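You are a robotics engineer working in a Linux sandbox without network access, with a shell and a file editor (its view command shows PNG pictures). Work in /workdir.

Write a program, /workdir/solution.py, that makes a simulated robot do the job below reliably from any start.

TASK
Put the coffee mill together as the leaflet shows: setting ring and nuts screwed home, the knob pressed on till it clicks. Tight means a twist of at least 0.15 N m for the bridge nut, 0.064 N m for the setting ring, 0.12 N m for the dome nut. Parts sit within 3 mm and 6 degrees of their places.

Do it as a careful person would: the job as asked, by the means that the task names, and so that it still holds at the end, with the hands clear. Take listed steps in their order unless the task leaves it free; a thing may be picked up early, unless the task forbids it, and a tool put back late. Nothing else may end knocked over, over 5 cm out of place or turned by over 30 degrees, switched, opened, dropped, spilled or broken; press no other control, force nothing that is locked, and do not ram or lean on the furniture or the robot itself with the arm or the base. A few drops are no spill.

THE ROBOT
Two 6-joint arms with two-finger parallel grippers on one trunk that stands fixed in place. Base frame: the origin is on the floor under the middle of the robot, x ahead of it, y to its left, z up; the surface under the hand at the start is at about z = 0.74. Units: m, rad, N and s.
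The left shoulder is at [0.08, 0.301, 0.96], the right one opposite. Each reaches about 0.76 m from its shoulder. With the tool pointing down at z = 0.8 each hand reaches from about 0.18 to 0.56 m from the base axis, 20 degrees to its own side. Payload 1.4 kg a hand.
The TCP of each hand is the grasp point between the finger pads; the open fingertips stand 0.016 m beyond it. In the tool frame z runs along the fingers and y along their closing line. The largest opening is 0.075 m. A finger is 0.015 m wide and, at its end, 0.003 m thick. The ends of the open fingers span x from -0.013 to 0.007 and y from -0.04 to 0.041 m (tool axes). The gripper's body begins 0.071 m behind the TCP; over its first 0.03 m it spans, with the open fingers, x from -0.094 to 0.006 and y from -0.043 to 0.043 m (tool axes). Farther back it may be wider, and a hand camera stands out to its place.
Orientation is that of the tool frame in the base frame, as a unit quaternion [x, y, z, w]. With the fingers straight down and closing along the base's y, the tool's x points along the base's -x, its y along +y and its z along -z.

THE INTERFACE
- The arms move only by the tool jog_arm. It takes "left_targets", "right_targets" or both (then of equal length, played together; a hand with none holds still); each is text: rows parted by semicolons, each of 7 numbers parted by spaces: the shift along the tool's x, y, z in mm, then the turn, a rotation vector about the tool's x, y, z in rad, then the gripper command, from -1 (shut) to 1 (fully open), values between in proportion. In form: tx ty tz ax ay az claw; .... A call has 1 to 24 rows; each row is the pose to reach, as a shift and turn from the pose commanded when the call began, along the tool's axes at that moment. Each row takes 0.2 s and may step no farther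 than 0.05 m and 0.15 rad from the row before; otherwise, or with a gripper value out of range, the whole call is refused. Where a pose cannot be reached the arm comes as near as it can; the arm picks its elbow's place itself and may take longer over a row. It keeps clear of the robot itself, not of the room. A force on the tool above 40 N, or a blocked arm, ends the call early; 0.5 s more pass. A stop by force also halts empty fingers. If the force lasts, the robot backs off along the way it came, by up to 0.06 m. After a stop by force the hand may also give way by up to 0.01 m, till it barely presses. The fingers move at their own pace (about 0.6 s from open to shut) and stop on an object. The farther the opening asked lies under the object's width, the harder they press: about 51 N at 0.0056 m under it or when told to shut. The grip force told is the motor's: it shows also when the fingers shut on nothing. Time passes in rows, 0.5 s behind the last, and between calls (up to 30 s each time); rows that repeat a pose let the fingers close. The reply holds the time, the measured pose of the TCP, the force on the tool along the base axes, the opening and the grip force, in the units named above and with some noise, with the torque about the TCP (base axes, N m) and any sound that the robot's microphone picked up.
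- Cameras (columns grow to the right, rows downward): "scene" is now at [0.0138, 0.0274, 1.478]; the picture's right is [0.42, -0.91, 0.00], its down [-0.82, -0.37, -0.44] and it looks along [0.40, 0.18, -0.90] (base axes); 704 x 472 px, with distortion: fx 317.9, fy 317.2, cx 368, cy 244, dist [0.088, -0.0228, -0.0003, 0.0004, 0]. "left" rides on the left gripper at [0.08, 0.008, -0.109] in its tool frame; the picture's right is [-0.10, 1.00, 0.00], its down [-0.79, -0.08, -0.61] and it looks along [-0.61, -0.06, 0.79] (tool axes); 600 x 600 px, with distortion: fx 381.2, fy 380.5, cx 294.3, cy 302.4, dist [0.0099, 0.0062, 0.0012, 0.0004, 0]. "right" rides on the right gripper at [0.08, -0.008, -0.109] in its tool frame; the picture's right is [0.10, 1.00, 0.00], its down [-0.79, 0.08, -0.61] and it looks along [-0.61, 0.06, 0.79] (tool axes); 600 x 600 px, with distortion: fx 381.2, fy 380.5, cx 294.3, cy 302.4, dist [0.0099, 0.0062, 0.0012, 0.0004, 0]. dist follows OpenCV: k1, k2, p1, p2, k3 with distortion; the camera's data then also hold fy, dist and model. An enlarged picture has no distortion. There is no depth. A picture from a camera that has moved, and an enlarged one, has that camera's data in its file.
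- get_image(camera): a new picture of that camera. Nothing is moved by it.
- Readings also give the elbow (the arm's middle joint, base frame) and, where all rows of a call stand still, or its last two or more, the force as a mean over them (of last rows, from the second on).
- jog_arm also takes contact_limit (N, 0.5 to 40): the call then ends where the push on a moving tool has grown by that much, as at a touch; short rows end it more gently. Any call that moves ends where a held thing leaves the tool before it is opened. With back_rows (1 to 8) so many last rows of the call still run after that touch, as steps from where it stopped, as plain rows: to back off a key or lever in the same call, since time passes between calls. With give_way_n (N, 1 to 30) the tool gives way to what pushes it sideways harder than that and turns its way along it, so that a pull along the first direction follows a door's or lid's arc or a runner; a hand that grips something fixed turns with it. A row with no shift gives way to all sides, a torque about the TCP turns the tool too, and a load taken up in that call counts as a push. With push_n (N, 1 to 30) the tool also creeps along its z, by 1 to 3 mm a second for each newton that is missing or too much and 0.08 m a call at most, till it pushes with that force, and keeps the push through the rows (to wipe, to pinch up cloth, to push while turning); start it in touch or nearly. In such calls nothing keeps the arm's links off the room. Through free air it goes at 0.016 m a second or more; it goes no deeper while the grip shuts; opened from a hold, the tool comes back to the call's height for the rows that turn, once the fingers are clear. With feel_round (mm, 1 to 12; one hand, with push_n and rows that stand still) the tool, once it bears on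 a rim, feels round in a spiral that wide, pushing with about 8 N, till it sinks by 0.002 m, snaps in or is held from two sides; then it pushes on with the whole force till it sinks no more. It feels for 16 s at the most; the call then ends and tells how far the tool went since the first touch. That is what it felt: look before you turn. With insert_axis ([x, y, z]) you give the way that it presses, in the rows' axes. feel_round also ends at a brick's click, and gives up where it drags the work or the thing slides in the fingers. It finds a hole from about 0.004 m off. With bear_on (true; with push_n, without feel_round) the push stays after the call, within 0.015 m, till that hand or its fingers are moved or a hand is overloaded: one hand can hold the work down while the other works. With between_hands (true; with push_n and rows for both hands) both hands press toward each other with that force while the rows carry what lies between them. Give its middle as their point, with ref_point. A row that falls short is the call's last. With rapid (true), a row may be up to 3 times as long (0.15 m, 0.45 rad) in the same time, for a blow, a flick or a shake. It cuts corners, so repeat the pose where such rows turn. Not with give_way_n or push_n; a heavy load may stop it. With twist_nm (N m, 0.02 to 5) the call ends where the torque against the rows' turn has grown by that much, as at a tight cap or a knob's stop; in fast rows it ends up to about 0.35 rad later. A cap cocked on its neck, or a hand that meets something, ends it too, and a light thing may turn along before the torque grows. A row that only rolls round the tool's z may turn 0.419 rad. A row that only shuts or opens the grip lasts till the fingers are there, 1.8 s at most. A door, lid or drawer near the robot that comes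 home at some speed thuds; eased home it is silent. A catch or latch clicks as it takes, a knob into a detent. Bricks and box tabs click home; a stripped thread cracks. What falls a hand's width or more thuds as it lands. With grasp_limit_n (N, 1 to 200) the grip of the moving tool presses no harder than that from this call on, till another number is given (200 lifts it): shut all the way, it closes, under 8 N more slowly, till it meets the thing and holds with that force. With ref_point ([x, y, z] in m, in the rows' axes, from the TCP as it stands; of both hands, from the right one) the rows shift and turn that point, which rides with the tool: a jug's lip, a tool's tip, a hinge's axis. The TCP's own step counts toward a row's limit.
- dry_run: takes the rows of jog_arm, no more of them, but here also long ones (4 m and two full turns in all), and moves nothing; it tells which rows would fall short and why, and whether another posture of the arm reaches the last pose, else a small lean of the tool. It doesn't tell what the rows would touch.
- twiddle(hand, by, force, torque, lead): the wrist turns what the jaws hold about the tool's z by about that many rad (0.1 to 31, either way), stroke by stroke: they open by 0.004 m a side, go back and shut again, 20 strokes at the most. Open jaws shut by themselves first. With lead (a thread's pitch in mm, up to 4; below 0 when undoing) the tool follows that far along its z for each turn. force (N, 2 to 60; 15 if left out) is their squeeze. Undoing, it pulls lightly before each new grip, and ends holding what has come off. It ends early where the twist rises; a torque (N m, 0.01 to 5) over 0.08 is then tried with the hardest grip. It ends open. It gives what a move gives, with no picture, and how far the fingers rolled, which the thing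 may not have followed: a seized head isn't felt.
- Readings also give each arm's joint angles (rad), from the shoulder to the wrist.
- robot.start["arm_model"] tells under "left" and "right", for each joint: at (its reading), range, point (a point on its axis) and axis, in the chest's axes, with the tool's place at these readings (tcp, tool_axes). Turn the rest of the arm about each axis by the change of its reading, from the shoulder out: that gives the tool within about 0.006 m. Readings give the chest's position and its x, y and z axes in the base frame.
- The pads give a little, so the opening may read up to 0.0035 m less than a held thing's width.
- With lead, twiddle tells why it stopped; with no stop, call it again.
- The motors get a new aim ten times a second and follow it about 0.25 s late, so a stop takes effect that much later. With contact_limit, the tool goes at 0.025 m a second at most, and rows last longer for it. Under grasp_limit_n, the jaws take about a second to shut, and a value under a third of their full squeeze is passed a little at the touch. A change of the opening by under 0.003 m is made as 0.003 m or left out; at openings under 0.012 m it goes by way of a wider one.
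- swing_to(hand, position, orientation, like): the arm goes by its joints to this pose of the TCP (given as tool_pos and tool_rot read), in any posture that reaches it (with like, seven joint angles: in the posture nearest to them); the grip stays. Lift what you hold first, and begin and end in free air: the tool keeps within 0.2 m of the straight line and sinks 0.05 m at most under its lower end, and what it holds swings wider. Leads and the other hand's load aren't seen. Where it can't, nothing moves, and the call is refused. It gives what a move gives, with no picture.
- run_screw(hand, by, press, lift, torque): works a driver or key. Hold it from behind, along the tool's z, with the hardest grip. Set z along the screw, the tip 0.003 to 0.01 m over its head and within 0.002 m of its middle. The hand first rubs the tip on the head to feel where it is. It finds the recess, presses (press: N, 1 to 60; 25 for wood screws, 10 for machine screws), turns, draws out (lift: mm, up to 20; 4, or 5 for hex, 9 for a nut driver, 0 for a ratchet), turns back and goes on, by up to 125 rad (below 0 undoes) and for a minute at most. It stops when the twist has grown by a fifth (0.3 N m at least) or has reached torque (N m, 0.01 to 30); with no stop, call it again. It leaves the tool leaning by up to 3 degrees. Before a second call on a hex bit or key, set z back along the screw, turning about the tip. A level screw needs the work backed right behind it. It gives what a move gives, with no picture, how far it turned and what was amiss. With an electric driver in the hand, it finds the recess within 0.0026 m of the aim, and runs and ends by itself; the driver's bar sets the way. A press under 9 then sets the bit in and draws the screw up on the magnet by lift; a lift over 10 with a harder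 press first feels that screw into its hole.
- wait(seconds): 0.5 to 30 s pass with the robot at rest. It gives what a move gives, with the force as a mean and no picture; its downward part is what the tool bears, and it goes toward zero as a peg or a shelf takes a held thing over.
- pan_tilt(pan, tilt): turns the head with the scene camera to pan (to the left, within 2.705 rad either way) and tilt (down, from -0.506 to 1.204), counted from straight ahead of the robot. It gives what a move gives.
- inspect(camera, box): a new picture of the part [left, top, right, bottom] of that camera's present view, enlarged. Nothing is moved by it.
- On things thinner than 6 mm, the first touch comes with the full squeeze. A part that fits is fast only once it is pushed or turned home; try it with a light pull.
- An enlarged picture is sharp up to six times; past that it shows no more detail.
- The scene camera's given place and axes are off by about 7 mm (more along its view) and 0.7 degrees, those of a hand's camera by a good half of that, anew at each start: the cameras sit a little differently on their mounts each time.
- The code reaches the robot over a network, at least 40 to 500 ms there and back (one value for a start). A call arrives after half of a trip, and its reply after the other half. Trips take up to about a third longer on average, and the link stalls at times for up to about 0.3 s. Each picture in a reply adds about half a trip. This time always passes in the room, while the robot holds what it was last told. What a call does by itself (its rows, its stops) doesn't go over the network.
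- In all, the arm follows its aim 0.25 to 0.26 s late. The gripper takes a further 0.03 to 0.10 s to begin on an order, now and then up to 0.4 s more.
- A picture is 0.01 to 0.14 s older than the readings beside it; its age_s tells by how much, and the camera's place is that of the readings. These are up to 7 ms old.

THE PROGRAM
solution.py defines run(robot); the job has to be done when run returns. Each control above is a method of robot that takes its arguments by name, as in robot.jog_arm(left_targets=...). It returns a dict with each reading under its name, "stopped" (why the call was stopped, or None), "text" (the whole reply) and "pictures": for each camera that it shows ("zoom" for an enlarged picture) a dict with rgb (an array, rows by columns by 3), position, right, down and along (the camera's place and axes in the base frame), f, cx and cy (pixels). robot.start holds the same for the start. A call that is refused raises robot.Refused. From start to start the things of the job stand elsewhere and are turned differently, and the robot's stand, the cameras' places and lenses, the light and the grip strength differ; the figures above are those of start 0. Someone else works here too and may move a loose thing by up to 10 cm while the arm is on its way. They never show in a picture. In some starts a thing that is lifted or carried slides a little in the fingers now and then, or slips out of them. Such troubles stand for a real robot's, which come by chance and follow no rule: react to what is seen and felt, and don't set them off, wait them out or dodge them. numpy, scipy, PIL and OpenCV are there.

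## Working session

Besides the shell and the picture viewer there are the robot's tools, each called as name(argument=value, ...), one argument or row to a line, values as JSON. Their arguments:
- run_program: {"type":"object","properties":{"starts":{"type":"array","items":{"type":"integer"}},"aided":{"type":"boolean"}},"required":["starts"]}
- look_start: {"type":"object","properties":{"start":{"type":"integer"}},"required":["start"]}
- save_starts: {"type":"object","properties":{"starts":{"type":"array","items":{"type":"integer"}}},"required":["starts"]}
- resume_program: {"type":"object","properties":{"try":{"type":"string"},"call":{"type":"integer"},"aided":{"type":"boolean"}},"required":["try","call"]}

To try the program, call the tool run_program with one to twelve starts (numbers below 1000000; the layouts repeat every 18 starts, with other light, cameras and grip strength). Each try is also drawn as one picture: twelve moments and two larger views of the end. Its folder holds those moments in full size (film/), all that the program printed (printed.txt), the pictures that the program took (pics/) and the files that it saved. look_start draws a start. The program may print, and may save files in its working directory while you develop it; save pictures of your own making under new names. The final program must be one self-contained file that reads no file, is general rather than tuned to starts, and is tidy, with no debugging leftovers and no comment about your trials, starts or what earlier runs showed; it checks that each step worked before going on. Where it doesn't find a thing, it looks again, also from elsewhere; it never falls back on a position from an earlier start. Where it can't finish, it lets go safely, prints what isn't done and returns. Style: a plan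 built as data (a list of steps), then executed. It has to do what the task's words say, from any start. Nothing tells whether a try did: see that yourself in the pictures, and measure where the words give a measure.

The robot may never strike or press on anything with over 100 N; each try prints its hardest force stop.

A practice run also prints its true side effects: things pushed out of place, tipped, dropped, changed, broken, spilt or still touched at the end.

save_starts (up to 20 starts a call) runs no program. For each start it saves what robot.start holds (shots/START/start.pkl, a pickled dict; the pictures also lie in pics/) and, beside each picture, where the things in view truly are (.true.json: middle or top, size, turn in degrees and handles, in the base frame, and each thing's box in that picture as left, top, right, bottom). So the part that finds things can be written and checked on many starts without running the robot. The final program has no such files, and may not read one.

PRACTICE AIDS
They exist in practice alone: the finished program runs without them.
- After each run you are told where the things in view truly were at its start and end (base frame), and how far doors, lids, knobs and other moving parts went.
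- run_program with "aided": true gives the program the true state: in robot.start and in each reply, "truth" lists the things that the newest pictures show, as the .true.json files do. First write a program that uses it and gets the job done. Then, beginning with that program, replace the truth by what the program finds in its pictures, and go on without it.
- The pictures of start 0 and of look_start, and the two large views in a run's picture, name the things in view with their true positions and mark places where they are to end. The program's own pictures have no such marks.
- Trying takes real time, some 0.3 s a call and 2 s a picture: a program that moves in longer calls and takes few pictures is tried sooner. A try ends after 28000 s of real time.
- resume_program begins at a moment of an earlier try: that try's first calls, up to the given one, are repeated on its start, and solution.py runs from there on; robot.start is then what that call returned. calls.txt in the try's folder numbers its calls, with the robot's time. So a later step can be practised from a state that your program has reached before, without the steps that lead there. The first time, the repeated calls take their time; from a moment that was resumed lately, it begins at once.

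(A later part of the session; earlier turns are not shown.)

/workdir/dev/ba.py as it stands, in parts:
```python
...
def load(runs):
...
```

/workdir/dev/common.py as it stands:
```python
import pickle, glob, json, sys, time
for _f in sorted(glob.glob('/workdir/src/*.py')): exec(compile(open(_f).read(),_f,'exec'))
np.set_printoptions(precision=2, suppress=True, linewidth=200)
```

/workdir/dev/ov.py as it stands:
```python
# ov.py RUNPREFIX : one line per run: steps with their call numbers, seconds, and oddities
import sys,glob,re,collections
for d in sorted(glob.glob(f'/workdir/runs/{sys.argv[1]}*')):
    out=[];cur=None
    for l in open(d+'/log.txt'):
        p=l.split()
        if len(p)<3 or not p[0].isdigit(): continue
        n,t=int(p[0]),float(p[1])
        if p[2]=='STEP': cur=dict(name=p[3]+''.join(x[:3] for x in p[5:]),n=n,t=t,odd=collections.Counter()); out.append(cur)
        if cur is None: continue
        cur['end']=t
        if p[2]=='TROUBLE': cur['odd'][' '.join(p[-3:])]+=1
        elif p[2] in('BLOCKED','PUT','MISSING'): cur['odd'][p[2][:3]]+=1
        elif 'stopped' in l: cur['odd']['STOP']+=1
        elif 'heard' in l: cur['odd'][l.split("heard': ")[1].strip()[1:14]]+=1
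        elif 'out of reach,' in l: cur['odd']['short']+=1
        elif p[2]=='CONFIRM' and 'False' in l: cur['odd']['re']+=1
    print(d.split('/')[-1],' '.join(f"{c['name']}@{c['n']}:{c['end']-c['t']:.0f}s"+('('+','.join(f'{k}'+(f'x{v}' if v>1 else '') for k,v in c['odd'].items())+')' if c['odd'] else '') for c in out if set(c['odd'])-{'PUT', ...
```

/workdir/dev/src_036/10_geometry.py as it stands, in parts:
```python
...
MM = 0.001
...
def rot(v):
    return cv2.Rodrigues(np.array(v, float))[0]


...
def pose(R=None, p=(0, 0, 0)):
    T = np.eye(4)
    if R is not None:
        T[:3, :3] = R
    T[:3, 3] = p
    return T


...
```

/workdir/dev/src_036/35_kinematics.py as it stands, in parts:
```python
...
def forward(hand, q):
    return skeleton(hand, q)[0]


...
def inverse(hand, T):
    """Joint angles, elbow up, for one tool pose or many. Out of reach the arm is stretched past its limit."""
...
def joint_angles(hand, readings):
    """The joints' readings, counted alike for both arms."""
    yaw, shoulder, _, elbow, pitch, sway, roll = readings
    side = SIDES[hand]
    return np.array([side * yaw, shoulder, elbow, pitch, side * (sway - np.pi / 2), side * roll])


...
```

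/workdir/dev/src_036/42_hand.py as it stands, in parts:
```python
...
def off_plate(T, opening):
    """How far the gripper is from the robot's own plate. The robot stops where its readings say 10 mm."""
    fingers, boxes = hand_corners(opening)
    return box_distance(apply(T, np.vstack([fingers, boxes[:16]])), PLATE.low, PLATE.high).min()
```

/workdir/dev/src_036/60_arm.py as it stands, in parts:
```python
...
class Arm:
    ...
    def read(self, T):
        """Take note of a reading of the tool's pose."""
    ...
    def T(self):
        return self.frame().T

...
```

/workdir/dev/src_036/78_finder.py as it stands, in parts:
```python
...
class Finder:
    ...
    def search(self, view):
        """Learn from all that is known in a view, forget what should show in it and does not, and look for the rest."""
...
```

run_program(
  starts=[145,146,147,148,149,150,151,152,153,156,157],
  aided=true,
)

```text
start 145: the program ran to its end; ended at 1587 s after 899 calls; force stops 0; side effects: none; picture: runs/036_start145/film.png
truly, at the start (base frame, m): mill case middle [0.369, 0.24, 0.804], turned -130.0 degrees; grounds drawer middle [0.409, 0.624, 0.772], turned -45.0 degrees; ring burr middle [0.526, 0.393, 0.755], turned 30.0 degrees; burr spindle middle [0.39, 0.445, 0.802], turned -79.0 degrees; mill funnel middle [0.219, 0.617, 0.768], turned -80.0 degrees; bearing bridge middle [0.293, 0.436, 0.763], turned -89.0 degrees; spindle bush middle [0.532, 0.053, 0.748], turned 38.0 degrees; thrust washer middle [0.44, -0.021, 0.76], turned -89.0 degrees; lock washer middle [0.351, 0.056, 0.76], turned -89.0 degrees; mill crank middle [0.352, -0.062, 0.772], turned -89.0 degrees; bridge nut middle [0.441, 0.377, 0.755], turned 120.0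 degrees; bridge nut middle [0.188, 0.456, 0.745], turned -69.0 degrees; setting ring middle [0.538, -0.095, 0.744], turned 95.0 degrees; dome nut middle [0.385, 0.067, 0.758], turned -173.0 degrees; crank knob middle [0.281, -0.069, 0.763], turned -107.0 degrees; burr parts board middle [0.358, 0.5, 0.749], turned -89.0 degrees
truly, at the end (base frame, m): mill case middle [0.329, 0.198, 0.804], turned 120.0 degrees; ring burr middle [0.329, 0.198, 0.811], turned 89.0 degrees; burr spindle middle [0.329, 0.198, 0.845], turned 16.0 degrees; mill funnel middle [0.329, 0.199, 0.83], turned -138.0 degrees; bearing bridge middle [0.329, 0.198, 0.852], turned 120.0 degrees; spindle bush middle [0.329, 0.197, 0.857], turned -154.0 degrees; thrust washer middle [0.44, -0.021, 0.76], turned -89.0 degrees; lock washer middle [0.351, 0.056, 0.76], turned -89.0 degrees; mill crank middle [0.352, -0.062, 0.772], turned -89.0 degrees; bridge nut middle [0.303, 0.242, 0.862], turned 176.0 degrees; bridge nut middle [0.188, 0.456, 0.745], turned -69.0 degrees; setting ring middle [0.538, -0.095, 0.744], turned 95.0 degrees; dome nut middle [0.385, 0.067, 0.758], turned -173.0 degrees; crank knob middle [0.281, -0.069, 0.763], turned -107.0 degrees; burr parts board middle [0.358, 0.5, 0.749], turned -89.0 degrees
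897 FAILED 10 bridge nut 2 the bridge nut 2 is not between the fingers
899 cpu 228 t 1586.7

start 146: the program ran to its end; ended at 500 s after 316 calls; force stops 0; side effects: none; picture: runs/036_start146/film.png
truly, at the start (base frame, m): mill case middle [0.319, 0.157, 0.804], turned 70.0 degrees; grounds drawer middle [0.496, 0.599, 0.771], turned 2.0 degrees; ring burr middle [0.577, 0.438, 0.755], turned 179.0 degrees; burr spindle middle [0.482, 0.501, 0.802], turned -20.0 degrees; mill funnel middle [0.523, 0.291, 0.763], turned 126.0 degrees; bearing bridge middle [0.349, 0.381, 0.763], turned -86.0 degrees; spindle bush middle [0.525, -0.003, 0.757], turned -163.0 degrees; thrust washer middle [0.505, -0.086, 0.76], turned -89.0 degrees; lock washer middle [0.416, -0.01, 0.76], turned -89.0 degrees; mill crank middle [0.418, -0.127, 0.772], turned -89.0 degrees; bridge nut middle [0.284, 0.29, 0.75], turned 114.0 degrees; bridge nut middle [0.257, 0.375, 0.75], turned -173.0 degrees; setting ring middle [0.467, -0.144, 0.754], turned 96.0 degrees; dome nut middle [0.422, 0.047, 0.748], turned -130.0 degrees; crank knob middle [0.344, -0.167, 0.763], turned 32.0 degrees; burr parts board middle [0.411, 0.448, 0.749], turned -86.0 degrees
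truly, at the end (base frame, m): mill case middle [0.342, 0.154, 0.804], turned 89.0 degrees; grounds drawer middle [0.365, 0.155, 0.772], turned 89.0 degrees; ring burr middle [0.342, 0.155, 0.811], turned -31.0 degrees; burr spindle middle [0.342, 0.155, 0.845], turned 140.0 degrees; mill funnel middle [0.342, 0.154, 0.83], turned 155.0 degrees; bearing bridge middle [0.349, 0.381, 0.763], turned -86.0 degrees; spindle bush middle [0.525, -0.003, 0.757], turned -163.0 degrees; thrust washer middle [0.505, -0.086, 0.76], turned -89.0 degrees; lock washer middle [0.416, -0.01, 0.76], turned -89.0 degrees; mill crank middle [0.418, -0.127, 0.772], turned -89.0 degrees; bridge nut middle [0.284, 0.29, 0.75], turned 115.0 degrees; bridge nut middle [0.257, 0.375, 0.75], turned -173.0 degrees; setting ring middle [0.467, -0.144, 0.754], turned 96.0 degrees; dome nut middle [0.422, 0.047, 0.748], turned -130.0 degrees; crank knob middle [0.349, -0.173, 0.762], turned -30.0 degrees
313 FAILED 7 bridge the left arm was stopped on its way
316 cpu 56 t 500.0

start 147: the program ran to its end; ended at 2322 s after 1509 calls; force stops 0; side effects: none; picture: runs/036_start147/film.png
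truly, at the start (base frame, m): mill case middle [0.362, 0.096, 0.804], turned -84.0 degrees; grounds drawer middle [0.429, 0.395, 0.772], turned -94.0 degrees; ring burr middle [0.446, 0.298, 0.759], turned -78.0 degrees; burr spindle middle [0.377, 0.269, 0.802], turned -108.0 degrees; mill funnel middle [0.278, 0.413, 0.768], turned -94.0 degrees; bearing bridge middle [0.286, 0.274, 0.763], turned -94.0 degrees; spindle bush middle [0.494, -0.133, 0.757], turned 25.0 degrees; thrust washer middle [0.447, -0.186, 0.76], turned -90.0 degrees; lock washer middle [0.359, -0.108, 0.76], turned -90.0 degrees; mill crank middle [0.359, -0.225, 0.772], turned -90.0 degrees; bridge nut middle [0.212, 0.175, 0.745], turned -21.0 degrees; setting ring middle [0.553, -0.252, 0.744], turned 69.0 degrees; dome nut middle [0.222, -0.197, 0.758], turned 149.0 degrees; crank knob middle [0.267, -0.24, 0.767], turned -90.0 degrees; crank parts board middle [0.355, -0.2, 0.752], turned -90.0 degrees; burr parts board middle [0.356, 0.332, 0.749], turned -94.0 degrees
truly, at the end (base frame, m): mill case middle [0.345, 0.09, 0.804], turned 120.0 degrees; grounds drawer middle [0.365, 0.101, 0.772], turned 120.0 degrees; ring burr middle [0.345, 0.09, 0.811], turned 141.0 degrees; burr spindle middle [0.344, 0.09, 0.845], turned 117.0 degrees; mill funnel middle [0.344, 0.091, 0.83], turned 2.0 degrees; bearing bridge middle [0.345, 0.09, 0.852], turned -60.0 degrees; spindle bush middle [0.344, 0.09, 0.857], turned 44.0 degrees; thrust washer middle [0.344, 0.09, 0.866], turned -81.0 degrees; lock washer middle [0.344, 0.09, 0.877], turned -58.0 degrees; mill crank middle [0.324, 0.124, 0.892], turned 120.0 degrees; bridge nut middle [0.37, 0.046, 0.862], turned 88.0 degrees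; bridge nut middle [0.319, 0.134, 0.862], turned -4.0 degrees; setting ring middle [0.344, 0.09, 0.871], turned 151.0 degrees; dome nut middle [0.344, 0.09, 0.897], turned 77.0 degrees; crank knob middle [0.303, 0.16, 0.906], turned -40.0 degrees
1506 ALL DONE; troubles 1
1509 cpu 180 t 2322.2

start 148: the program ran to its end; ended at 2188 s after 1416 calls; force stops 0; side effects: none; picture: runs/036_start148/film.png
truly, at the start (base frame, m): mill case middle [0.274, 0.14, 0.804], turned -73.0 degrees; grounds drawer middle [0.47, 0.541, 0.77], turned 107.0 degrees; ring burr middle [0.485, 0.324, 0.759], turned -121.0 degrees; burr spindle middle [0.447, 0.261, 0.802], turned 154.0 degrees; mill funnel middle [0.242, 0.499, 0.768], turned -36.0 degrees; bearing bridge middle [0.297, 0.33, 0.763], turned -94.0 degrees; spindle bush middle [0.526, -0.059, 0.75], turned 88.0 degrees; thrust washer middle [0.447, -0.136, 0.76], turned -90.0 degrees; lock washer middle [0.359, -0.058, 0.76], turned -90.0 degrees; mill crank middle [0.359, -0.176, 0.772], turned -90.0 degrees; bridge nut middle [0.376, 0.365, 0.755], turned -48.0 degrees; bridge nut middle [0.197, 0.289, 0.745], turned 82.0 degrees; setting ring middle [0.308, -0.193, 0.754], turned -119.0 degrees; dome nut middle [0.241, -0.217, 0.758], turned 26.0 degrees; crank knob middle [0.574, -0.139, 0.752], turned 167.0 degrees; burr parts board middle [0.367, 0.388, 0.749], turned -94.0 degrees
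truly, at the end (base frame, m): mill case middle [0.331, 0.134, 0.804], turned 105.0 degrees; grounds drawer middle [0.354, 0.141, 0.772], turned 105.0 degrees; ring burr middle [0.331, 0.134, 0.811], turned 78.0 degrees; burr spindle middle [0.331, 0.135, 0.845], turned -168.0 degrees; mill funnel middle [0.331, 0.134, 0.83], turned -159.0 degrees; bearing bridge middle [0.332, 0.134, 0.852], turned 105.0 degrees; spindle bush middle [0.332, 0.135, 0.857], turned 73.0 degrees; thrust washer middle [0.332, 0.135, 0.866], turned -83.0 degrees; lock washer middle [0.332, 0.135, 0.877], turned 55.0 degrees; mill crank middle [0.322, 0.173, 0.892], turned 104.0 degrees; bridge nut middle [0.318, 0.184, 0.862], turned -71.0 degrees; bridge nut middle [0.345, 0.085, 0.862], turned -79.0 degrees; setting ring middle [0.331, 0.135, 0.871], turned 27.0 degrees; dome nut middle [0.331, 0.135, 0.897], turned 153.0 degrees; crank knob middle [0.311, 0.214, 0.906], turned -161.0 degrees
1414 ALL DONE; troubles 5
1416 cpu 223 t 2187.8

start 149: the program ran to its end; ended at 2378 s after 1287 calls; force stops 3, the hardest at 41 N; side effects: none; picture: runs/036_start149/film.png
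truly, at the start (base frame, m): mill case middle [0.411, 0.076, 0.804], turned 166.0 degrees; grounds drawer middle [0.498, 0.481, 0.772], turned 1.0 degrees; ring burr middle [0.54, 0.295, 0.759], turned 37.0 degrees; burr spindle middle [0.483, 0.193, 0.792], turned 44.0 degrees; mill funnel middle [0.347, 0.512, 0.763], turned -173.0 degrees; bearing bridge middle [0.339, 0.288, 0.763], turned -90.0 degrees; spindle bush middle [0.586, -0.122, 0.748], turned 103.0 degrees; thrust washer middle [0.497, -0.186, 0.76], turned -90.0 degrees; lock washer middle [0.409, -0.108, 0.76], turned -90.0 degrees; mill crank middle [0.409, -0.226, 0.772], turned -90.0 degrees; bridge nut middle [0.24, 0.326, 0.745], turned 169.0 degrees; bridge nut middle [0.279, 0.34, 0.755], turned 88.0 degrees; setting ring middle [0.497, -0.27, 0.754], turned -90.0 degrees; dome nut middle [0.243, -0.276, 0.748], turned -119.0 degrees; crank knob middle [0.603, -0.19, 0.753], turned -45.0 degrees; burr parts board middle [0.405, 0.35, 0.749], turned -90.0 degrees
truly, at the end (base frame, m): mill case middle [0.334, 0.102, 0.804], turned 90.0 degrees; ring burr middle [0.333, 0.102, 0.811], turned -169.0 degrees; burr spindle middle [0.334, 0.102, 0.845], turned -60.0 degrees; mill funnel middle [0.333, 0.102, 0.83], turned 109.0 degrees; bearing bridge middle [0.334, 0.102, 0.852], turned -90.0 degrees; mill crank middle [0.355, 0.067, 0.89], turned -60.0 degrees; bridge nut middle [0.334, 0.051, 0.862], turned -4.0 degrees; bridge nut middle [0.334, 0.153, 0.862], turned 102.0 degrees; setting ring middle [0.335, 0.102, 0.872], turned -156.0 degrees; dome nut middle [0.311, 0.175, 0.749], turned 8.0 degrees; crank knob middle [0.594, -0.185, 0.753], turned -45.0 degrees
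1284 FAILED 15 dome nut no way to bring the dome nut to its place
1287 cpu 483 t 2377.6

start 150: the program ran to its end; ended at 2575 s after 1874 calls; force stops 0; side effects: none; picture: runs/036_start150/film.png
truly, at the start (base frame, m): mill case middle [0.435, 0.115, 0.804], turned -113.0 degrees; grounds drawer middle [0.483, 0.479, 0.772], turned -77.0 degrees; ring burr middle [0.551, 0.309, 0.759], turned 17.0 degrees; burr spindle middle [0.35, 0.611, 0.748], turned 4.0 degrees; mill funnel middle [0.262, 0.538, 0.764], turned -168.0 degrees; bearing bridge middle [0.339, 0.338, 0.763], turned -90.0 degrees; spindle bush middle [0.491, -0.073, 0.757], turned -24.0 degrees; thrust washer middle [0.497, -0.136, 0.76], turned -90.0 degrees; lock washer middle [0.409, -0.058, 0.76], turned -90.0 degrees; mill crank middle [0.409, -0.176, 0.772], turned -90.0 degrees; bridge nut middle [0.233, 0.307, 0.745], turned -103.0 degrees; bridge nut middle [0.369, 0.448, 0.755], turned -69.0 degrees; setting ring middle [0.464, -0.205, 0.754], turned -170.0 degrees; dome nut middle [0.278, -0.248, 0.758], turned -156.0 degrees; crank knob middle [0.597, -0.157, 0.752], turned -61.0 degrees; burr parts board middle [0.405, 0.4, 0.749], turned -90.0 degrees
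truly, at the end (base frame, m): mill case middle [0.361, 0.14, 0.804], turned 121.0 degrees; grounds drawer middle [0.381, 0.152, 0.772], turned 120.0 degrees; ring burr middle [0.361, 0.141, 0.811], turned 50.0 degrees; burr spindle middle [0.361, 0.14, 0.845], turned 28.0 degrees; mill funnel middle [0.361, 0.141, 0.83], turned 37.0 degrees; bearing bridge middle [0.361, 0.14, 0.852], turned -60.0 degrees; spindle bush middle [0.361, 0.14, 0.857], turned -26.0 degrees; thrust washer middle [0.361, 0.14, 0.866], turned 179.0 degrees; lock washer middle [0.361, 0.14, 0.877], turned -162.0 degrees; mill crank middle [0.34, 0.174, 0.892], turned 121.0 degrees; bridge nut middle [0.387, 0.097, 0.862], turned -5.0 degrees; bridge nut middle [0.335, 0.184, 0.862], turned 161.0 degrees; setting ring middle [0.361, 0.14, 0.871], turned -76.0 degrees; dome nut middle [0.361, 0.14, 0.897], turned 31.0 degrees; crank knob middle [0.318, 0.21, 0.906], turned 170.0 degrees
1872 ALL DONE; troubles 1
1874 cpu 167 t 2575.3

start 151: the program ran to its end; ended at 2049 s after 1394 calls; force stops 0; side effects: none; picture: runs/036_start151/film.png
truly, at the start (base frame, m): mill case middle [0.39, 0.01, 0.804], turned -103.0 degrees; grounds drawer middle [0.443, 0.42, 0.772], turned 54.0 degrees; ring burr middle [0.536, 0.238, 0.759], turned 145.0 degrees; burr spindle middle [0.396, 0.241, 0.802], turned -97.0 degrees; mill funnel middle [0.271, 0.39, 0.768], turned -22.0 degrees; bearing bridge middle [0.348, 0.202, 0.763], turned -79.0 degrees; spindle bush middle [0.553, -0.333, 0.757], turned 122.0 degrees; thrust washer middle [0.497, -0.236, 0.76], turned -90.0 degrees; lock washer middle [0.409, -0.158, 0.76], turned -90.0 degrees; mill crank middle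 [0.409, -0.276, 0.772], turned -90.0 degrees; bridge nut middle [0.279, 0.147, 0.755], turned 92.0 degrees; bridge nut middle [0.536, 0.151, 0.75], turned -85.0 degrees; setting ring middle [0.461, -0.317, 0.754], turned -117.0 degrees; dome nut middle [0.265, -0.2, 0.758], turned -76.0 degrees; crank knob middle [0.318, -0.202, 0.762], turned 47.0 degrees; crank parts board middle [0.405, -0.25, 0.752], turned -90.0 degrees
truly, at the end (base frame, m): mill case middle [0.344, 0.028, 0.804], turned 120.0 degrees; grounds drawer middle [0.364, 0.039, 0.772], turned 119.0 degrees; ring burr middle [0.344, 0.028, 0.811], turned 150.0 degrees; burr spindle middle [0.344, 0.028, 0.845], turned -62.0 degrees; mill funnel middle [0.343, 0.029, 0.83], turned 0.0 degrees; bearing bridge middle [0.344, 0.027, 0.852], turned -61.0 degrees; spindle bush middle [0.344, 0.027, 0.857], turned 62.0 degrees; thrust washer middle [0.344, 0.028, 0.866], turned -179.0 degrees; lock washer middle [0.343, 0.027, 0.877], turned -128.0 degrees; mill crank middle [0.324, 0.062, 0.892], turned 120.0 degrees; bridge nut middle [0.369, -0.017, 0.862], turned -138.0 degrees; bridge nut middle [0.318, 0.072, 0.862], turned 157.0 degrees; setting ring middle [0.344, 0.028, 0.871], turned -56.0 degrees; dome nut middle [0.344, 0.028, 0.897], turned -17.0 degrees; crank knob middle [0.303, 0.098, 0.906], turned 75.0 degrees
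1391 ALL DONE; troubles 2
1394 cpu 183 t 2049.3

start 152: the program ran to its end; ended at 2080 s after 1446 calls; force stops 0; side effects: none; picture: runs/036_start152/film.png
truly, at the start (base frame, m): mill case middle [0.344, 0.054, 0.804], turned -13.0 degrees; grounds drawer middle [0.403, 0.461, 0.769], turned 161.0 degrees; ring burr middle [0.533, 0.213, 0.749], turned 178.0 degrees; burr spindle middle [0.359, 0.292, 0.758], turned -136.0 degrees; mill funnel middle [0.245, 0.391, 0.768], turned 34.0 degrees; bearing bridge middle [0.294, 0.242, 0.763], turned -91.0 degrees; spindle bush middle [0.504, -0.169, 0.757], turned 170.0 degrees; thrust washer middle [0.447, -0.236, 0.76], turned -90.0 degrees; lock washer middle [0.359, -0.158, 0.76], turned -90.0 degrees; mill crank middle [0.359, -0.276, 0.772], turned -90.0 degrees; bridge nut middle [0.243, 0.175, 0.755], turned -36.0 degrees; bridge nut middle [0.427, 0.196, 0.755], turned 107.0 degrees; setting ring middle [0.526, -0.227, 0.744], turned -28.0 degrees; dome nut middle [0.285, -0.433, 0.749], turned 172.0 degrees; crank knob middle [0.422, -0.306, 0.763], turned 56.0 degrees; crank parts board middle [0.355, -0.25, 0.752], turned -90.0 degrees
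truly, at the end (base frame, m): mill case middle [0.337, 0.072, 0.804], turned 105.0 degrees; grounds drawer middle [0.359, 0.077, 0.772], turned 105.0 degrees; ring burr middle [0.337, 0.072, 0.811], turned 147.0 degrees; burr spindle middle [0.337, 0.071, 0.845], turned 13.0 degrees; mill funnel middle [0.336, 0.072, 0.83], turned 163.0 degrees; bearing bridge middle [0.337, 0.071, 0.852], turned -75.0 degrees; spindle bush middle [0.337, 0.071, 0.857], turned -152.0 degrees; thrust washer middle [0.337, 0.071, 0.866], turned -31.0 degrees; lock washer middle [0.336, 0.071, 0.877], turned 102.0 degrees; mill crank middle [0.327, 0.11, 0.892], turned 104.0 degrees; bridge nut middle [0.35, 0.022, 0.862], turned -77.0 degrees; bridge nut middle [0.324, 0.121, 0.862], turned -32.0 degrees; setting ring middle [0.337, 0.071, 0.871], turned 142.0 degrees; dome nut middle [0.337, 0.071, 0.897], turned -112.0 degrees; crank knob middle [0.316, 0.151, 0.906], turned 115.0 degrees
1443 ALL DONE; troubles 1
1446 cpu 193 t 2079.6

start 153: the program ran to its end; ended at 2087 s after 1334 calls; force stops 0; side effects: none; picture: runs/036_start153/film.png
truly, at the start (base frame, m): mill case middle [0.426, 0.083, 0.804], turned 133.0 degrees; grounds drawer middle [0.546, 0.515, 0.769], turned -122.0 degrees; ring burr middle [0.582, 0.335, 0.759], turned 108.0 degrees; burr spindle middle [0.523, 0.324, 0.802], turned -10.0 degrees; mill funnel middle [0.368, 0.499, 0.766], turned 71.0 degrees; bearing bridge middle [0.389, 0.288, 0.763], turned -90.0 degrees; spindle bush middle [0.637, -0.31, 0.748], turned -67.0 degrees; thrust washer middle [0.547, -0.186, 0.76], turned -90.0 degrees; lock washer middle [0.459, -0.108, 0.76], turned -90.0 degrees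; mill crank middle [0.459, -0.225, 0.772], turned -90.0 degrees; bridge nut middle [0.289, 0.241, 0.745], turned 62.0 degrees; bridge nut middle [0.534, 0.223, 0.755], turned -23.0 degrees; setting ring middle [0.65, -0.201, 0.744], turned -93.0 degrees; dome nut middle [0.336, -0.172, 0.758], turned -122.0 degrees; crank knob middle [0.411, -0.25, 0.763], turned 62.0 degrees; burr parts board middle [0.455, 0.35, 0.749], turned -90.0 degrees
truly, at the end (base frame, m): mill case middle [0.338, 0.095, 0.804], turned 105.0 degrees; grounds drawer middle [0.36, 0.101, 0.772], turned 105.0 degrees; ring burr middle [0.338, 0.095, 0.811], turned 18.0 degrees; burr spindle middle [0.338, 0.095, 0.845], turned 101.0 degrees; mill funnel middle [0.338, 0.095, 0.83], turned -51.0 degrees; bearing bridge middle [0.338, 0.095, 0.852], turned -76.0 degrees; spindle bush middle [0.338, 0.095, 0.857], turned -5.0 degrees; thrust washer middle [0.338, 0.095, 0.866], turned -34.0 degrees; lock washer middle [0.339, 0.094, 0.877], turned -156.0 degrees; mill crank middle [0.329, 0.133, 0.892], turned 104.0 degrees; bridge nut middle [0.351, 0.046, 0.862], turned -95.0 degrees; bridge nut middle [0.325, 0.144, 0.862], turned -125.0 degrees; setting ring middle [0.338, 0.095, 0.871], turned -42.0 degrees; dome nut middle [0.338, 0.095, 0.897], turned -112.0 degrees; crank knob middle [0.318, 0.174, 0.906], turned 47.0 degrees
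1331 ALL DONE; troubles 2
1334 cpu 184 t 2087.1

start 156: the program ran to its end; ended at 2341 s after 1533 calls; force stops 0; side effects: none; picture: runs/036_start156/film.png
truly, at the start (base frame, m): mill case middle [0.419, 0.003, 0.804], turned 86.0 degrees; grounds drawer middle [0.55, 0.458, 0.77], turned 110.0 degrees; ring burr middle [0.628, 0.291, 0.749], turned -107.0 degrees; burr spindle middle [0.379, 0.362, 0.802], turned 1.0 degrees; mill funnel middle [0.585, 0.151, 0.765], turned -103.0 degrees; bearing bridge middle [0.389, 0.238, 0.763], turned -90.0 degrees; spindle bush middle [0.605, -0.172, 0.757], turned 117.0 degrees; thrust washer middle [0.572, -0.263, 0.76], turned -98.0 degrees; lock washer middle [0.496, -0.174, 0.76], turned -98.0 degrees; mill crank middle [0.479, -0.29, 0.772], turned -98.0 degrees; bridge nut middle [0.457, 0.238, 0.755], turned 159.0 degrees; bridge nut middle [0.401, 0.461, 0.745], turned 178.0 degrees; setting ring middle [0.621, -0.305, 0.754], turned -82.0 degrees; dome nut middle [0.283, -0.179, 0.748], turned -128.0 degrees; crank knob middle [0.394, -0.236, 0.763], turned 166.0 degrees; burr parts board middle [0.455, 0.3, 0.749], turned -90.0 degrees
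truly, at the end (base frame, m): mill case middle [0.332, 0.071, 0.804], turned 90.0 degrees; ring burr middle [0.332, 0.071, 0.811], turned -91.0 degrees; burr spindle middle [0.332, 0.071, 0.845], turned 29.0 degrees; mill funnel middle [0.332, 0.071, 0.83], turned -87.0 degrees; bearing bridge middle [0.333, 0.07, 0.852], turned 90.0 degrees; mill crank middle [0.352, 0.036, 0.891], turned -61.0 degrees; bridge nut middle [0.332, 0.02, 0.862], turned 132.0 degrees; bridge nut middle [0.332, 0.122, 0.862], turned 33.0 degrees; setting ring middle [0.332, 0.071, 0.872], turned 62.0 degrees; crank knob middle [0.392, -0.243, 0.762], turned -132.0 degrees
1531 FAILED 15 dome nut the dome nut is not where it was
1533 cpu 388 t 2341.2

start 157: the program ran to its end; ended at 495 s after 284 calls; force stops 0; side effects: none; picture: runs/036_start157/film.png
truly, at the start (base frame, m): mill case middle [0.473, 0.107, 0.804], turned -105.0 degrees; grounds drawer middle [0.618, 0.539, 0.771], turned -13.0 degrees; ring burr middle [0.641, 0.35, 0.759], turned 17.0 degrees; burr spindle middle [0.314, 0.22, 0.746], turned 116.0 degrees; mill funnel middle [0.418, 0.511, 0.768], turned -30.0 degrees; bearing bridge middle [0.463, 0.336, 0.763], turned -92.0 degrees; spindle bush middle [0.644, -0.04, 0.757], turned 179.0 degrees; thrust washer middle [0.597, -0.136, 0.76], turned -90.0 degrees; lock washer middle [0.509, -0.058, 0.76], turned -90.0 degrees; mill crank middle [0.509, -0.175, 0.772], turned -90.0 degrees; bridge nut middle [0.404, 0.417, 0.755], turned -4.0 degrees; bridge nut middle [0.575, 0.245, 0.75], turned 14.0 degrees; setting ring middle [0.646, -0.23, 0.754], turned 169.0 degrees; dome nut middle [0.589, -0.306, 0.749], turned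 0.0 degrees; crank knob middle [0.402, -0.157, 0.762], turned -116.0 degrees; burr parts board middle [0.532, 0.395, 0.749], turned -92.0 degrees
truly, at the end (base frame, m): mill case middle [0.381, 0.126, 0.804], turned 0.0 degrees; grounds drawer middle [0.381, 0.104, 0.772], turned 0.0 degrees; ring burr middle [0.38, 0.127, 0.811], turned 156.0 degrees; burr spindle middle [0.314, 0.22, 0.746], turned 116.0 degrees; mill funnel middle [0.418, 0.511, 0.768], turned -30.0 degrees; bearing bridge middle [0.463, 0.336, 0.763], turned -92.0 degrees; spindle bush middle [0.644, -0.04, 0.757], turned 179.0 degrees; thrust washer middle [0.597, -0.136, 0.76], turned -90.0 degrees; lock washer middle [0.509, -0.058, 0.76], turned -90.0 degrees; mill crank middle [0.509, -0.175, 0.772], turned -90.0 degrees; bridge nut middle [0.404, 0.417, 0.755], turned -4.0 degrees; bridge nut middle [0.575, 0.245, 0.75], turned 14.0 degrees; setting ring middle [0.646, -0.23, 0.754], turned 169.0 degrees; dome nut middle [0.589, -0.306, 0.749], turned 0.0 degrees; crank knob middle [0.402, -0.157, 0.762], turned -116.0 degrees
282 FAILED 5 spindle the left arm was stopped on its way
284 cpu 107 t 495.1
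```

```bash
cd /workdir; python3 dev/ov.py 036 2>&1 | cut -c1-220 | head -70
```

```text
036_start145 10brinut2@449:837s(MISx48,to its placex2,where it wasx7,rex2,between the fingers)
036_start146 7bri@289:41s(shortx8,on its wayx8,STOP)
036_start147 12setrin@709:479s(there; nothing moved) 16kno@1442:58s(snap'})
036_start148 7bri@328:62s(short,on its way) 10brinut2@623:279s(rex6,short,on its way) 12setrin@824:305s(there; nothing moved) 16kno@1333:82s(is not seen,snap'},not sit right)
036_start149 5spi@210:321s(STOPx2,shortx33) 8bus@527:199s(to its place,PUT,rex2) 12setrin@919:351s(short,on its way,there; nothing moved) 15domnut@1176:282s(rex2,STOP,not sit right,where it was,MISx2,to its placex6)
036_start150 12setrin@741:788s(PUT,there; nothing moved) 16kno@1776:114s(PUT,snap'})
036_start151 4rinbur@177:77s(where it was,MIS) 12setrin@782:244s(there; nothing moved) 16kno@1295:91s(PUT,snap'})
036_start152 12setrin@734:311s(there; nothing moved) 16kno@1367:66s(re,snap'})
036_start153 12setrin@674:388s(PUT,there; nothing moved) 16kno@1254:73s(re,is not seen,snap'})
036_start156 5spi@246:86s(MIS) 12setrin@781:269s(there; nothing moved) 15domnut@1055:797s(STOPx3,between the fingersx2,MISx26,rex4,on its wayx2,of the fingersx2,where it wasx4)
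036_start157 5spi@258:95s(shortx8,on its wayx8,there; nothing movedx7,STOP)
```

```bash
cd /workdir && grep -v "^ *[0-9]* *[0-9.]*       " runs/036_start146/log.txt | tail -42 | cut -c1-260 | head -30
```

```text
 264  428.9 PASSED 157 [ 3.   0.7  9.4 -0.3 -0.9  0. ] Mz -0.02 F [ 0.2 -0.2  0.7] lead [  4.   2.   7. -11.   6.  -3.] open 0.0027 35.6
 266  432.6    look left f762
 270  437.7    settle True 4 [ 2.2 -0.5  2.1 -0.2 -1.   0. ] -> [-0.1 -0.   0.5 -0.2 -0.   0.2]
 271  437.7    look left f762
 276  443.8    settle True 5 [-0.8 -0.9  1.  -0.2  0.  -0. ] -> [-0.5 -0.4 -0.   0.4 -0.1 -0. ]
 277  443.8    look left f762
 282  450.0    settle True 5 [-0.3  0.7  0.3  0.4 -0.1  0. ] -> [ 0.2  0.2  0.5  0.1 -0.1  0.1]
 283  450.0    look left f762
 283  450.0 LINED funnel [-0.4 -0.2  0.5  0.2 -0.   0. ] z 82.0
 284  452.9 PASSED 80 [ 0.3 -0.1  7.5 -0.3 -0.3 -0. ] Mz -0.05 F [1.4 1.5 0.6] lead [-1.  3.  9. -6. -1. -5.] open 0.0027 35.9
 286  454.5    look left f762
 288  458.7 LETGO
 289  458.7    look left f1142
 289  458.7 DONE lower funnel [0.72 0.16 0.21] [([0.342, 0.154, 0.83], 155.0, 0)]
 289  458.7 CHECKPOINT 289 7
 289  458.7 STEP 7 lower bridge
 289  458.7 ROUTE bridge left lean 0 direct [ 0.13  0.41  2.25  0.48 -0.    1.63] 0.1s
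 291  465.3    jog_arm {'left hand out of reach, approached as far as the arm can': "row 11 (row 11: the arm would meet the robot's body; short by 0.005 m and 0.07 rad)"}
 292  466.6 TROUBLE the left arm was stopped on its way
 292  466.6 ROUTE bridge left lean 0 direct [ 0.13  0.41  2.25  0.48 -0.    1.63] 0.1s
 294  468.9    jog_arm {'left hand out of reach, approached as far as the arm can': "row 1 (row 1: the arm would meet the robot's body; short by 0.005 m and 0.035 rad)"}
 295  470.2 TROUBLE the left arm was stopped on its way
 295  470.2 ROUTE bridge left lean 0 direct [ 0.13  0.41  2.25  0.48 -0.    1.63] 0.1s
 297  472.5    jog_arm {'left hand out of reach, approached as far as the arm can': "row 1 (row 1: the arm would meet the robot's body; short by 0.005 m and 0.035 rad)"}
 298  473.8 TROUBLE the left arm was stopped on its way
 298  473.8 ROUTE bridge left lean 0 direct [ 0.13  0.41  2.25  0.48 -0.    1.63] 0.1s
 300  476.1    jog_arm {'left hand out of reach, approached as far as the arm can': "row 1 (row 1: the arm would meet the robot's body; short by 0.005 m and 0.035 rad)"}
 301  477.4 TROUBLE the left arm was stopped on its way
 301  477.4 ROUTE bridge left lean 0 direct [ 0.13  0.41  2.25  0.48 -0.    1.63] 0.1s
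 303  479.7    jog_arm {'left hand out of reach, approached as far as the arm can': "row 1 (row 1: the arm would meet the robot's body; short by 0.005 m and 0.035 rad)"}
```

```bash
cd /workdir && cat src/35_kinematics.py src/42_hand.py; grep -h "out of reach" runs/03[5-6]*/log.txt | sed 's/.*jog_arm//; s/row [0-9]*//g; s/short by.*//' | sort | uniq -c | sort -rn | head
```

```text
# ---------------------------------------------------------------- the arm's geometry

SIDES = {'left': -1.0, 'right': 1.0}
UPPER_ARM, FOREARM, WRIST = 0.264, np.array([-0.06, 0.245]), 0.074
TCP = np.array([0.044, 0.0, 0.1663])
LIMITS = np.array([(-1.9, 1.9), (-0.7, 2.05), (0.45, 2.8), (-1.535, 1.535), (-1.535, 1.535), (-2.059, 2.059)])


def foot(hand):
    return np.array([0.06, -0.3 * SIDES[hand], 0.96])


def about(axis, angles):
    """Rotations about x, y or z (0, 1, 2) by each of the angles."""
    i, j = (axis + 1) % 3, (axis + 2) % 3
    R = np.zeros(np.shape(angles) + (3, 3))
    R[..., axis, axis] = 1
    R[..., i, i] = R[..., j, j] = np.cos(angles)
    R[..., j, i] = np.sin(angles)
    R[..., i, j] = -R[..., j, i]
    return R


def skeleton(hand, q):
    """The tool's pose, and a point on each joint's axis with the axis itself."""
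    links = ((0, 0, 0), (0.02, 0, 0), (0, 0, UPPER_ARM), (FOREARM[0], 0, FOREARM[1]), (0, 0, WRIST), (0, 0, 0))
    R, p, points, axes = np.eye(3), foot(hand), [], []
    for link, axis, value in zip(links, (2, 1, 1, 1, 0, 2), q):
        p = p + R @ link
        R = R @ about(axis, value)
        points.append(p)
        axes.append(R[:, axis])
    return pose(R, p + R @ TCP), np.array(points), np.array(axes)


def forward(hand, q):
    return skeleton(hand, q)[0]


def jacobian(hand, q):
    T, points, axes = skeleton(hand, q)
    return np.vstack([np.cross(axes, T[:3, 3] - points).T, axes.T])


def inverse(hand, T):
    """Joint angles, elbow up, for one tool pose or many. Out of reach the arm is stretched past its limit."""
    R = T[..., :3, :3]
    wrist = T[..., :3, 3] - R @ TCP - foot(hand)
    yaw = np.arctan2(wrist[..., 1], wrist[..., 0])
    R = about(2, -yaw) @ R
    pitch = np.arctan2(R[..., 0, 2], R[..., 2, 2]) % (2 * np.pi)
    out = np.hypot(wrist[..., 0], wrist[..., 1]) - 0.02 - WRIST * np.sin(pitch)
    up = wrist[..., 2] - WRIST * np.cos(pitch)
    fore = norm(FOREARM)
    bend = np.arccos(np.clip((out ** 2 + up ** 2 - UPPER_ARM ** 2 - fore ** 2) / (2 * UPPER_ARM * fore), -1, 1))
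    shoulder = np.arctan2(out, up) - np.arctan2(fore * np.sin(bend), UPPER_ARM + fore * np.cos(bend))
    elbow = bend - np.arctan2(*FOREARM)
    return np.stack([yaw, shoulder, elbow, pitch - shoulder - elbow, -np.arcsin(np.clip(R[..., 1, 2], -1, 1)),
                     np.arctan2(R[..., 1, 0], R[..., 1, 1])], -1)


def leeway(q):
    """How far the joints are from their limits."""
    return np.minimum(q - LIMITS[:, 0], LIMITS[:, 1] - q).min(-1)


def joint_angles(hand, readings):
    """The joints' readings, counted alike for both arms."""
    yaw, shoulder, _, elbow, pitch, sway, roll = readings
    side = SIDES[hand]
    return np.array([side * yaw, shoulder, elbow, pitch, side * (sway - np.pi / 2), side * roll])


def weight_torques(hand, q):
    """What the links' weight does to each joint (N m)."""
    T, points, axes = skeleton(hand, q)
    centres = np.array([points[0], points[1:3].mean(0), points[2:4].mean(0), points[4], points[5],
                        apply(T, (-0.035, 0, -0.09))])
    weights = -9.81 * np.array([0, 1.47, 0.98, 0.47, 0.4, 0.8])[:, None] * UP
    return np.array([axes[j] @ np.cross(centres[j:] - points[j], weights[j:]).sum(0) for j in range(6)])
# ---------------------------------------------------------------- the hand and what it takes up (tool axes)

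TIP, WIDEST, MOTOR = 0.016, 0.075, 0.062
# The way from the hand's camera to the fingertips.
SIGHT = np.array([-0.555, 0.0, 0.832])
# Sections of a finger in mm: z, far edge, near edge, inner bevel, thickness at the near and far edge, bevel's start.
FINGER = np.array([(-71, -94, 7.2, 5, 25, 25, -17), (-60, -94, 7.2, 5, 25, 25, -17), (-52, -73, 7.8, 4.7, 21.4, 23.2, -17),
                   (-41, -50, 7.2, 2.6, 18.5, 19.5, -14), (-28, -36.8, 7.2, 2.2, 13, 13.7, -8.3),
                   (-11, -25.6, 6.8, 1.2, 6.3, 6.3, 0.3), (0, -19, 6.5, 0.5, 4.8, 4.5, 5.9),
                   (14.8, -6.3, 6.4, 0.7, 2.2, 2.2, 6), (16, -3.5, 4.8, 0.1, 1.3, 1.8, 3.5)], float)
# Boxes (low and high corner): palm, wrist motors, the camera's strut, the camera.
HOUSINGS = np.array([[(-95, -45, -101), (7, 45, -71)], [(-76, -32, -200), (-12, 32, -101)],
                     [(-20, -15, -130), (80, 15, -104)], [(70, -24, -135), (103, 24, -101)]]) * MM
PLATE = Shape([('black', block(-100, 150, -450, 450, 803, 866))])
PALM = Shape([('black', block(-95, 8, -58, 58, -101, -68))])
SHELL = Shape([('black', block(*(box / MM).T.ravel())) for box in HOUSINGS])
LINKS = [(radius, Shape([('black', lathe([(0, -40), (radius / MM, -40), (radius / MM, length / MM + 40),
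                                          (0, length / MM + 40)], 8))]))
         for radius, length in ((0.05, UPPER_ARM), (0.045, norm(FOREARM)), (0.042, WRIST), (0.04, MOTOR))]


def link_ends(hand, q):
    """The ends of the upper arm, the forearm, the wrist and the motor that stands out from it."""
    _, points, axes = skeleton(hand, q)
    return zip(points[1:5], [*points[2:5], points[4] - MOTOR * axes[4]])


def fingers_shape(opening):
    sections = [np.array([(far, 0), (start, 0), (near, bevel), (near, thick), (far, thick_far)]) + (0, opening / 2 / MM)
                for _, far, near, bevel, thick, thick_far, start in FINGER]
    return Shape([('black', capped(*(level((s * (1, side))[::side], z) for s, z in zip(sections, FINGER[:, 0]))))
                  for side in (-1, 1)])


def box_distance(points, low, high):
    return np.linalg.norm(np.maximum(np.maximum(low - points, points - high), 0), axis=-1)


def finger_distance(points, opening):
    """About how far points (tool axes) are from the fingers."""
    x, y, z = points.T
    far, thick = (np.interp(z, FINGER[:, 0] * MM, FINGER[:, k] * MM) for k in (1, 5))
    across = np.abs(y) - opening / 2
    outside = [np.maximum(z - TIP, -0.071 - z), np.maximum((far - x) * 0.72, x - 0.007),
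               np.maximum(-across, (across - thick) * 0.95)]
    return np.linalg.norm(np.maximum(outside, 0), axis=0) + np.minimum(np.max(outside, 0), 0)


def hand_corners(opening):
    """Points on the fingers' edges, and the corners of the housings."""
    z = np.array([16, 14.8, 8, 0, -11, -28, -44, -60])
    far, near, thick = (np.interp(z, FINGER[:, 0], FINGER[:, k]) for k in (1, 2, 5))
    fingers = [np.c_[x, side * (opening / 2 / MM + y), z] * MM for x in (far, near) for y in (0 * z, thick) for side in (-1, 1)]
    boxes = [(x, y, z) for box in HOUSINGS for x in box[:, 0] for y in box[:, 1] for z in box[:, 2]]
    return np.vstack(fingers), np.array(boxes)


def off_plate(T, opening):
    """How far the gripper is from the robot's own plate. The robot stops where its readings say 10 mm."""
    fingers, boxes = hand_corners(opening)
    return box_distance(apply(T, np.vstack([fingers, boxes[:16]])), PLATE.low, PLATE.high).min()
     29  {'left hand out of reach, approached as far as the arm can': ' (: joint 4, 6 at its end (1 is at the shoulder); 
     18  {'left hand out of reach, approached as far as the arm can': " (: the arm would meet the robot's body; 
      4  {'left hand out of reach, approached as far as the arm can': ' (: joint 6 at its end (1 is at the shoulder); 
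      1  {'right hand out of reach, approached as far as the arm can': " (: the arm would meet the robot's body; 
```

```bash
cd /workdir && cat > dev/short.py <<'EOF'
exec(open('/workdir/dev/common.py').read())
import glob,re
np.set_printoptions(precision=3,suppress=True,linewidth=200)
for d in sorted(glob.glob('/workdir/runs/'+sys.argv[1]+'*/calls.pkl')):
    calls=pickle.load(open(d,'rb')); last=-99
    for c in calls:
        for k,v in c.get('reply',{}).items():
            if 'out of reach' in k:
                if c['n']-last>6:
                    h=k.split()[0]; r=c['reply']; q=joint_angles(h,r[h+'_joint angles']); T=forward(h,q)
                    row=int(re.search(r'row (\d+)',v).group(1)); rows=np.array([[float(x) for x in t.split()] for t in c['args'][h+'_targets'].split(';')])
                    aim=c['before'][h][1]; A=[aim@pose(rot(x[3:6]),x[:3]*MM) for x in rows]
                    print(d.split('/')[-2],c['n'],h,v[:75],f'of {len(rows)}\n    from',c['before'][h][0],'at',q,T[:3,3],'open',r[h+'_width'],'plate',round(off_plate(T,r[h+'_width']),3),'\n    aim',inverse(h,A[row-1]),round(off_plate(A[row-1],r[h+'_width']),3),'end',inverse(h,A[-1]))
                last=c['n']
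EOF
python3 dev/short.py 03
```

```text
031_start127 1375 left row 16 (row 16: the arm would meet the other arm; short by 0.0 m and 0.14 r of 20
    from [-0.205  0.132  1.982  1.089  0.061 -1.671] at [-0.482  0.209  1.888  1.103  0.058  1.21 ] [0.329 0.195 0.906] open 0.0168 plate 0.169 
    aim [-0.499  0.17   1.927  1.089  0.041  1.348] 0.164 end [-0.486  0.074  2.036  1.076  0.056  1.95 ]
031_start127 1399 left row 16 (row 16: the arm would meet the other arm; short by 0.001 m and 0.24 of 20
    from [-0.201  0.125  1.984  1.087  0.047 -1.676] at [-0.489  0.199  1.895  1.084  0.054  1.117] [0.327 0.192 0.907] open 0.0172 plate 0.167 
    aim [-0.498  0.172  1.925  1.091  0.055  1.348] 0.164 end [-0.485  0.077  2.035  1.078  0.057  1.951]
031_start127 1427 left row 16 (row 16: the arm would meet the other arm; short by 0.001 m and 0.22 of 20
    from [-0.204  0.134  1.984  1.09   0.053 -1.676] at [-0.483  0.22   1.878  1.096  0.051  1.121] [0.329 0.194 0.905] open 0.0172 plate 0.169 
    aim [-0.499  0.173  1.928  1.087  0.042  1.347] 0.163 end [-0.486  0.077  2.037  1.074  0.057  1.95 ]
031_start127 1455 left row 16 (row 16: the arm would meet the other arm; short by 0.001 m and 0.26 of 20
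    from [-0.201  0.13   1.983  1.088  0.039 -1.655] at [-0.489  0.209  1.885  1.087  0.056  1.107] [0.328 0.191 0.907] open 0.0172 plate 0.168 
    aim [-0.499  0.171  1.931  1.085  0.056  1.35 ] 0.162 end [-0.485  0.076  2.04   1.073  0.057  1.95 ]
031_start127 1479 left row 16 (row 16: the arm would meet the other arm; short by 0.003 m and 0.22 of 20
    from [-0.204  0.128  1.991  1.08   0.054 -1.672] at [-0.487  0.208  1.89   1.091  0.044  1.129] [0.328 0.195 0.906] open 0.0168 plate 0.168 
    aim [-0.499  0.172  1.931  1.085  0.056  1.347] 0.163 end [-0.486  0.077  2.04   1.072  0.057  1.95 ]
031_start127 1508 left row 16 (row 16: the arm would meet the other arm; short by 0.001 m and 0.24 of 20
    from [-0.204  0.122  1.99   1.082  0.053 -1.674] at [-0.487  0.208  1.887  1.093  0.042  1.11 ] [0.328 0.195 0.907] open 0.0168 plate 0.168 
    aim [-0.499  0.172  1.934  1.082  0.042  1.348] 0.162 end [-0.486  0.076  2.044  1.069  0.056  1.95 ]
031_start127 1536 left row 15 (row 15: the arm would meet the other arm; short by 0.0 m and 0.087  of 20
    from [-0.205  0.126  1.994  1.074  0.049 -1.668] at [-0.483  0.215  1.885  1.084  0.047  1.068] [0.328 0.194 0.905] open 0.0172 plate 0.168 
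    aim [-0.489  0.205  1.895  1.087  0.041  1.149] 0.168 end [-0.485  0.077  2.044  1.067  0.057  1.951]
031_start127 1564 left row 16 (row 16: the arm would meet the other arm; short by 0.001 m and 0.24 of 20
    from [-0.203  0.121  1.986  1.084  0.053 -1.659] at [-0.489  0.202  1.89   1.091  0.042  1.122] [0.328 0.194 0.908] open 0.0172 plate 0.168 
    aim [-0.499  0.173  1.936  1.079  0.042  1.351] 0.161 end [-0.485  0.078  2.045  1.066  0.057  1.951]
031_start127 1587 left row 16 (row 16: the arm would meet the other arm; short by 0.001 m and 0.24 of 20
    from [-0.2    0.128  1.998  1.074  0.054 -1.666] at [-0.483  0.209  1.895  1.082  0.054  1.127] [0.328 0.194 0.904] open 0.0172 plate 0.168 
    aim [-0.497  0.174  1.936  1.079  0.042  1.349] 0.162 end [-0.484  0.079  2.045  1.065  0.057  1.951]
031_start127 1610 left row 16 (row 16: the arm would meet the other arm; short by 0.001 m and 0.24 of 20
    from [-0.202  0.131  1.99   1.085  0.049 -1.671] at [-0.483  0.215  1.888  1.087  0.056  1.122] [0.328 0.194 0.904] open 0.0172 plate 0.168 
    aim [-0.498  0.173  1.937  1.078  0.052  1.348] 0.161 end [-0.485  0.077  2.046  1.065  0.057  1.951]
031_start127 1633 left row 15 (row 15: the arm would meet the other arm; short by 0.0 m and 0.07 r of 20
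    from [-0.201  0.128  1.999  1.074  0.046 -1.669] at [-0.482  0.218  1.887  1.082  0.053  1.084] [0.328 0.194 0.904] open 0.0168 plate 0.168 
    aim [-0.488  0.205  1.897  1.086  0.055  1.148] 0.167 end [-0.485  0.077  2.046  1.065  0.057  1.951]
031_start127 1656 left row 15 (row 15: the arm would meet the other arm; short by 0.0 m and 0.07 r of 20
    from [-0.204  0.128  1.994  1.08   0.049 -1.67 ] at [-0.483  0.22   1.878  1.096  0.037  1.077] [0.328 0.196 0.906] open 0.0168 plate 0.169 
    aim [-0.487  0.207  1.896  1.087  0.041  1.148] 0.169 end [-0.484  0.079  2.044  1.067  0.057  1.951]
036_start146 291 left row 11 (row 11: the arm would meet the robot's body; short by 0.005 m and 0 of 24
    from [-0.273 -0.219  2.469  0.548  0.086 -1.209] at [-0.108 -0.398  2.599  0.7    0.089 -0.421] [0.224 0.249 0.867] open 0.0458 plate 0.055 
    aim [-0.096 -0.381  2.585  0.705  0.081 -0.335] 0.059 end [ 0.068 -0.042  2.437  0.722  0.01   1.395]
036_start148 330 left row 14 (row 14: the arm would meet the robot's body; short by 0.008 m and 0 of 24
    from [-0.891  0.096  2.182  0.735 -0.303  0.554] at [-0.616 -0.126  2.449  0.782 -0.232  0.019] [0.222 0.233 0.861] open 0.0454 plate 0.044 
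    aim [-0.544 -0.127  2.464  0.783 -0.208 -0.072] 0.044 end [-0.097 -0.114  2.5    0.79  -0.106 -0.618]
036_start148 666 left row 5 (row 5: the arm would meet the robot's body; short by 0.01 m and 0.01 of 24
    from [-0.012  0.273  2.477  0.64   0.06   0.04 ] at [0.017 0.07  2.442 0.789 0.056 0.068] [0.21  0.296 0.83 ] open 0.019 plate 0.051 
    aim [0.023 0.023 2.429 0.862 0.046 0.077] 0.045 end [-0.378 -0.489  2.235  1.43  -0.119  0.695]
036_start149 388 left row 1 (row 1: joint 4, 6 at its end (1 is at the shoulder); short by 0.023  of 1
    from [-0.724  0.591  1.375  1.503 -0.377 -2.016] at [-0.724  0.59   1.375  1.503 -0.377 -2.016] [0.343 0.082 0.904] open 0.0074 plate 0.18 
    aim [-0.74   0.629  1.482  1.52  -0.391 -2.076] 0.146 end [-0.74   0.629  1.482  1.52  -0.391 -2.076]
036_start149 405 left row 4 (row 4: joint 6 at its end (1 is at the shoulder); short by 0.005 m a of 8
    from [-0.721  0.596  1.449  1.469 -0.38  -2.016] at [-0.733  0.595  1.436  1.473 -0.412 -2.016] [0.337 0.091 0.89 ] open 0.0074 plate 0.167 
    aim [-0.763  0.595  1.446  1.487 -0.446 -2.043] 0.159 end [-0.796  0.567  1.496  1.441 -0.496 -2.023]
036_start149 975 right row 24 (row 24: the arm would meet the robot's body; short by 0.03 m and 0. of 24
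    from [ 0.74   0.716  1.2    1.15  -0.342  1.833] at [ 1.374  0.101  1.77   1.218 -0.355  1.723] [0.025 0.03  0.993] open 0.049 plate 0.111 
    aim [ 1.465  0.099  1.775  1.217 -0.352  1.722] 0.11 end [ 1.465  0.099  1.775  1.217 -0.352  1.722]
036_start157 260 left row 17 (row 17: the arm would meet the robot's body; short by 0.007 m and 0 of 24
    from [-0.408  0.617  1.53   1.058  0.011 -0.649] at [-0.309 -0.592  2.417  1.262 -0.153 -0.778] [0.16  0.263 0.931] open 0.022 plate 0.049 
    aim [-0.306 -0.638  2.455  1.281 -0.174 -0.8  ] 0.043 end [-0.322 -0.137  2.503  0.63  -0.181 -0.815]
```

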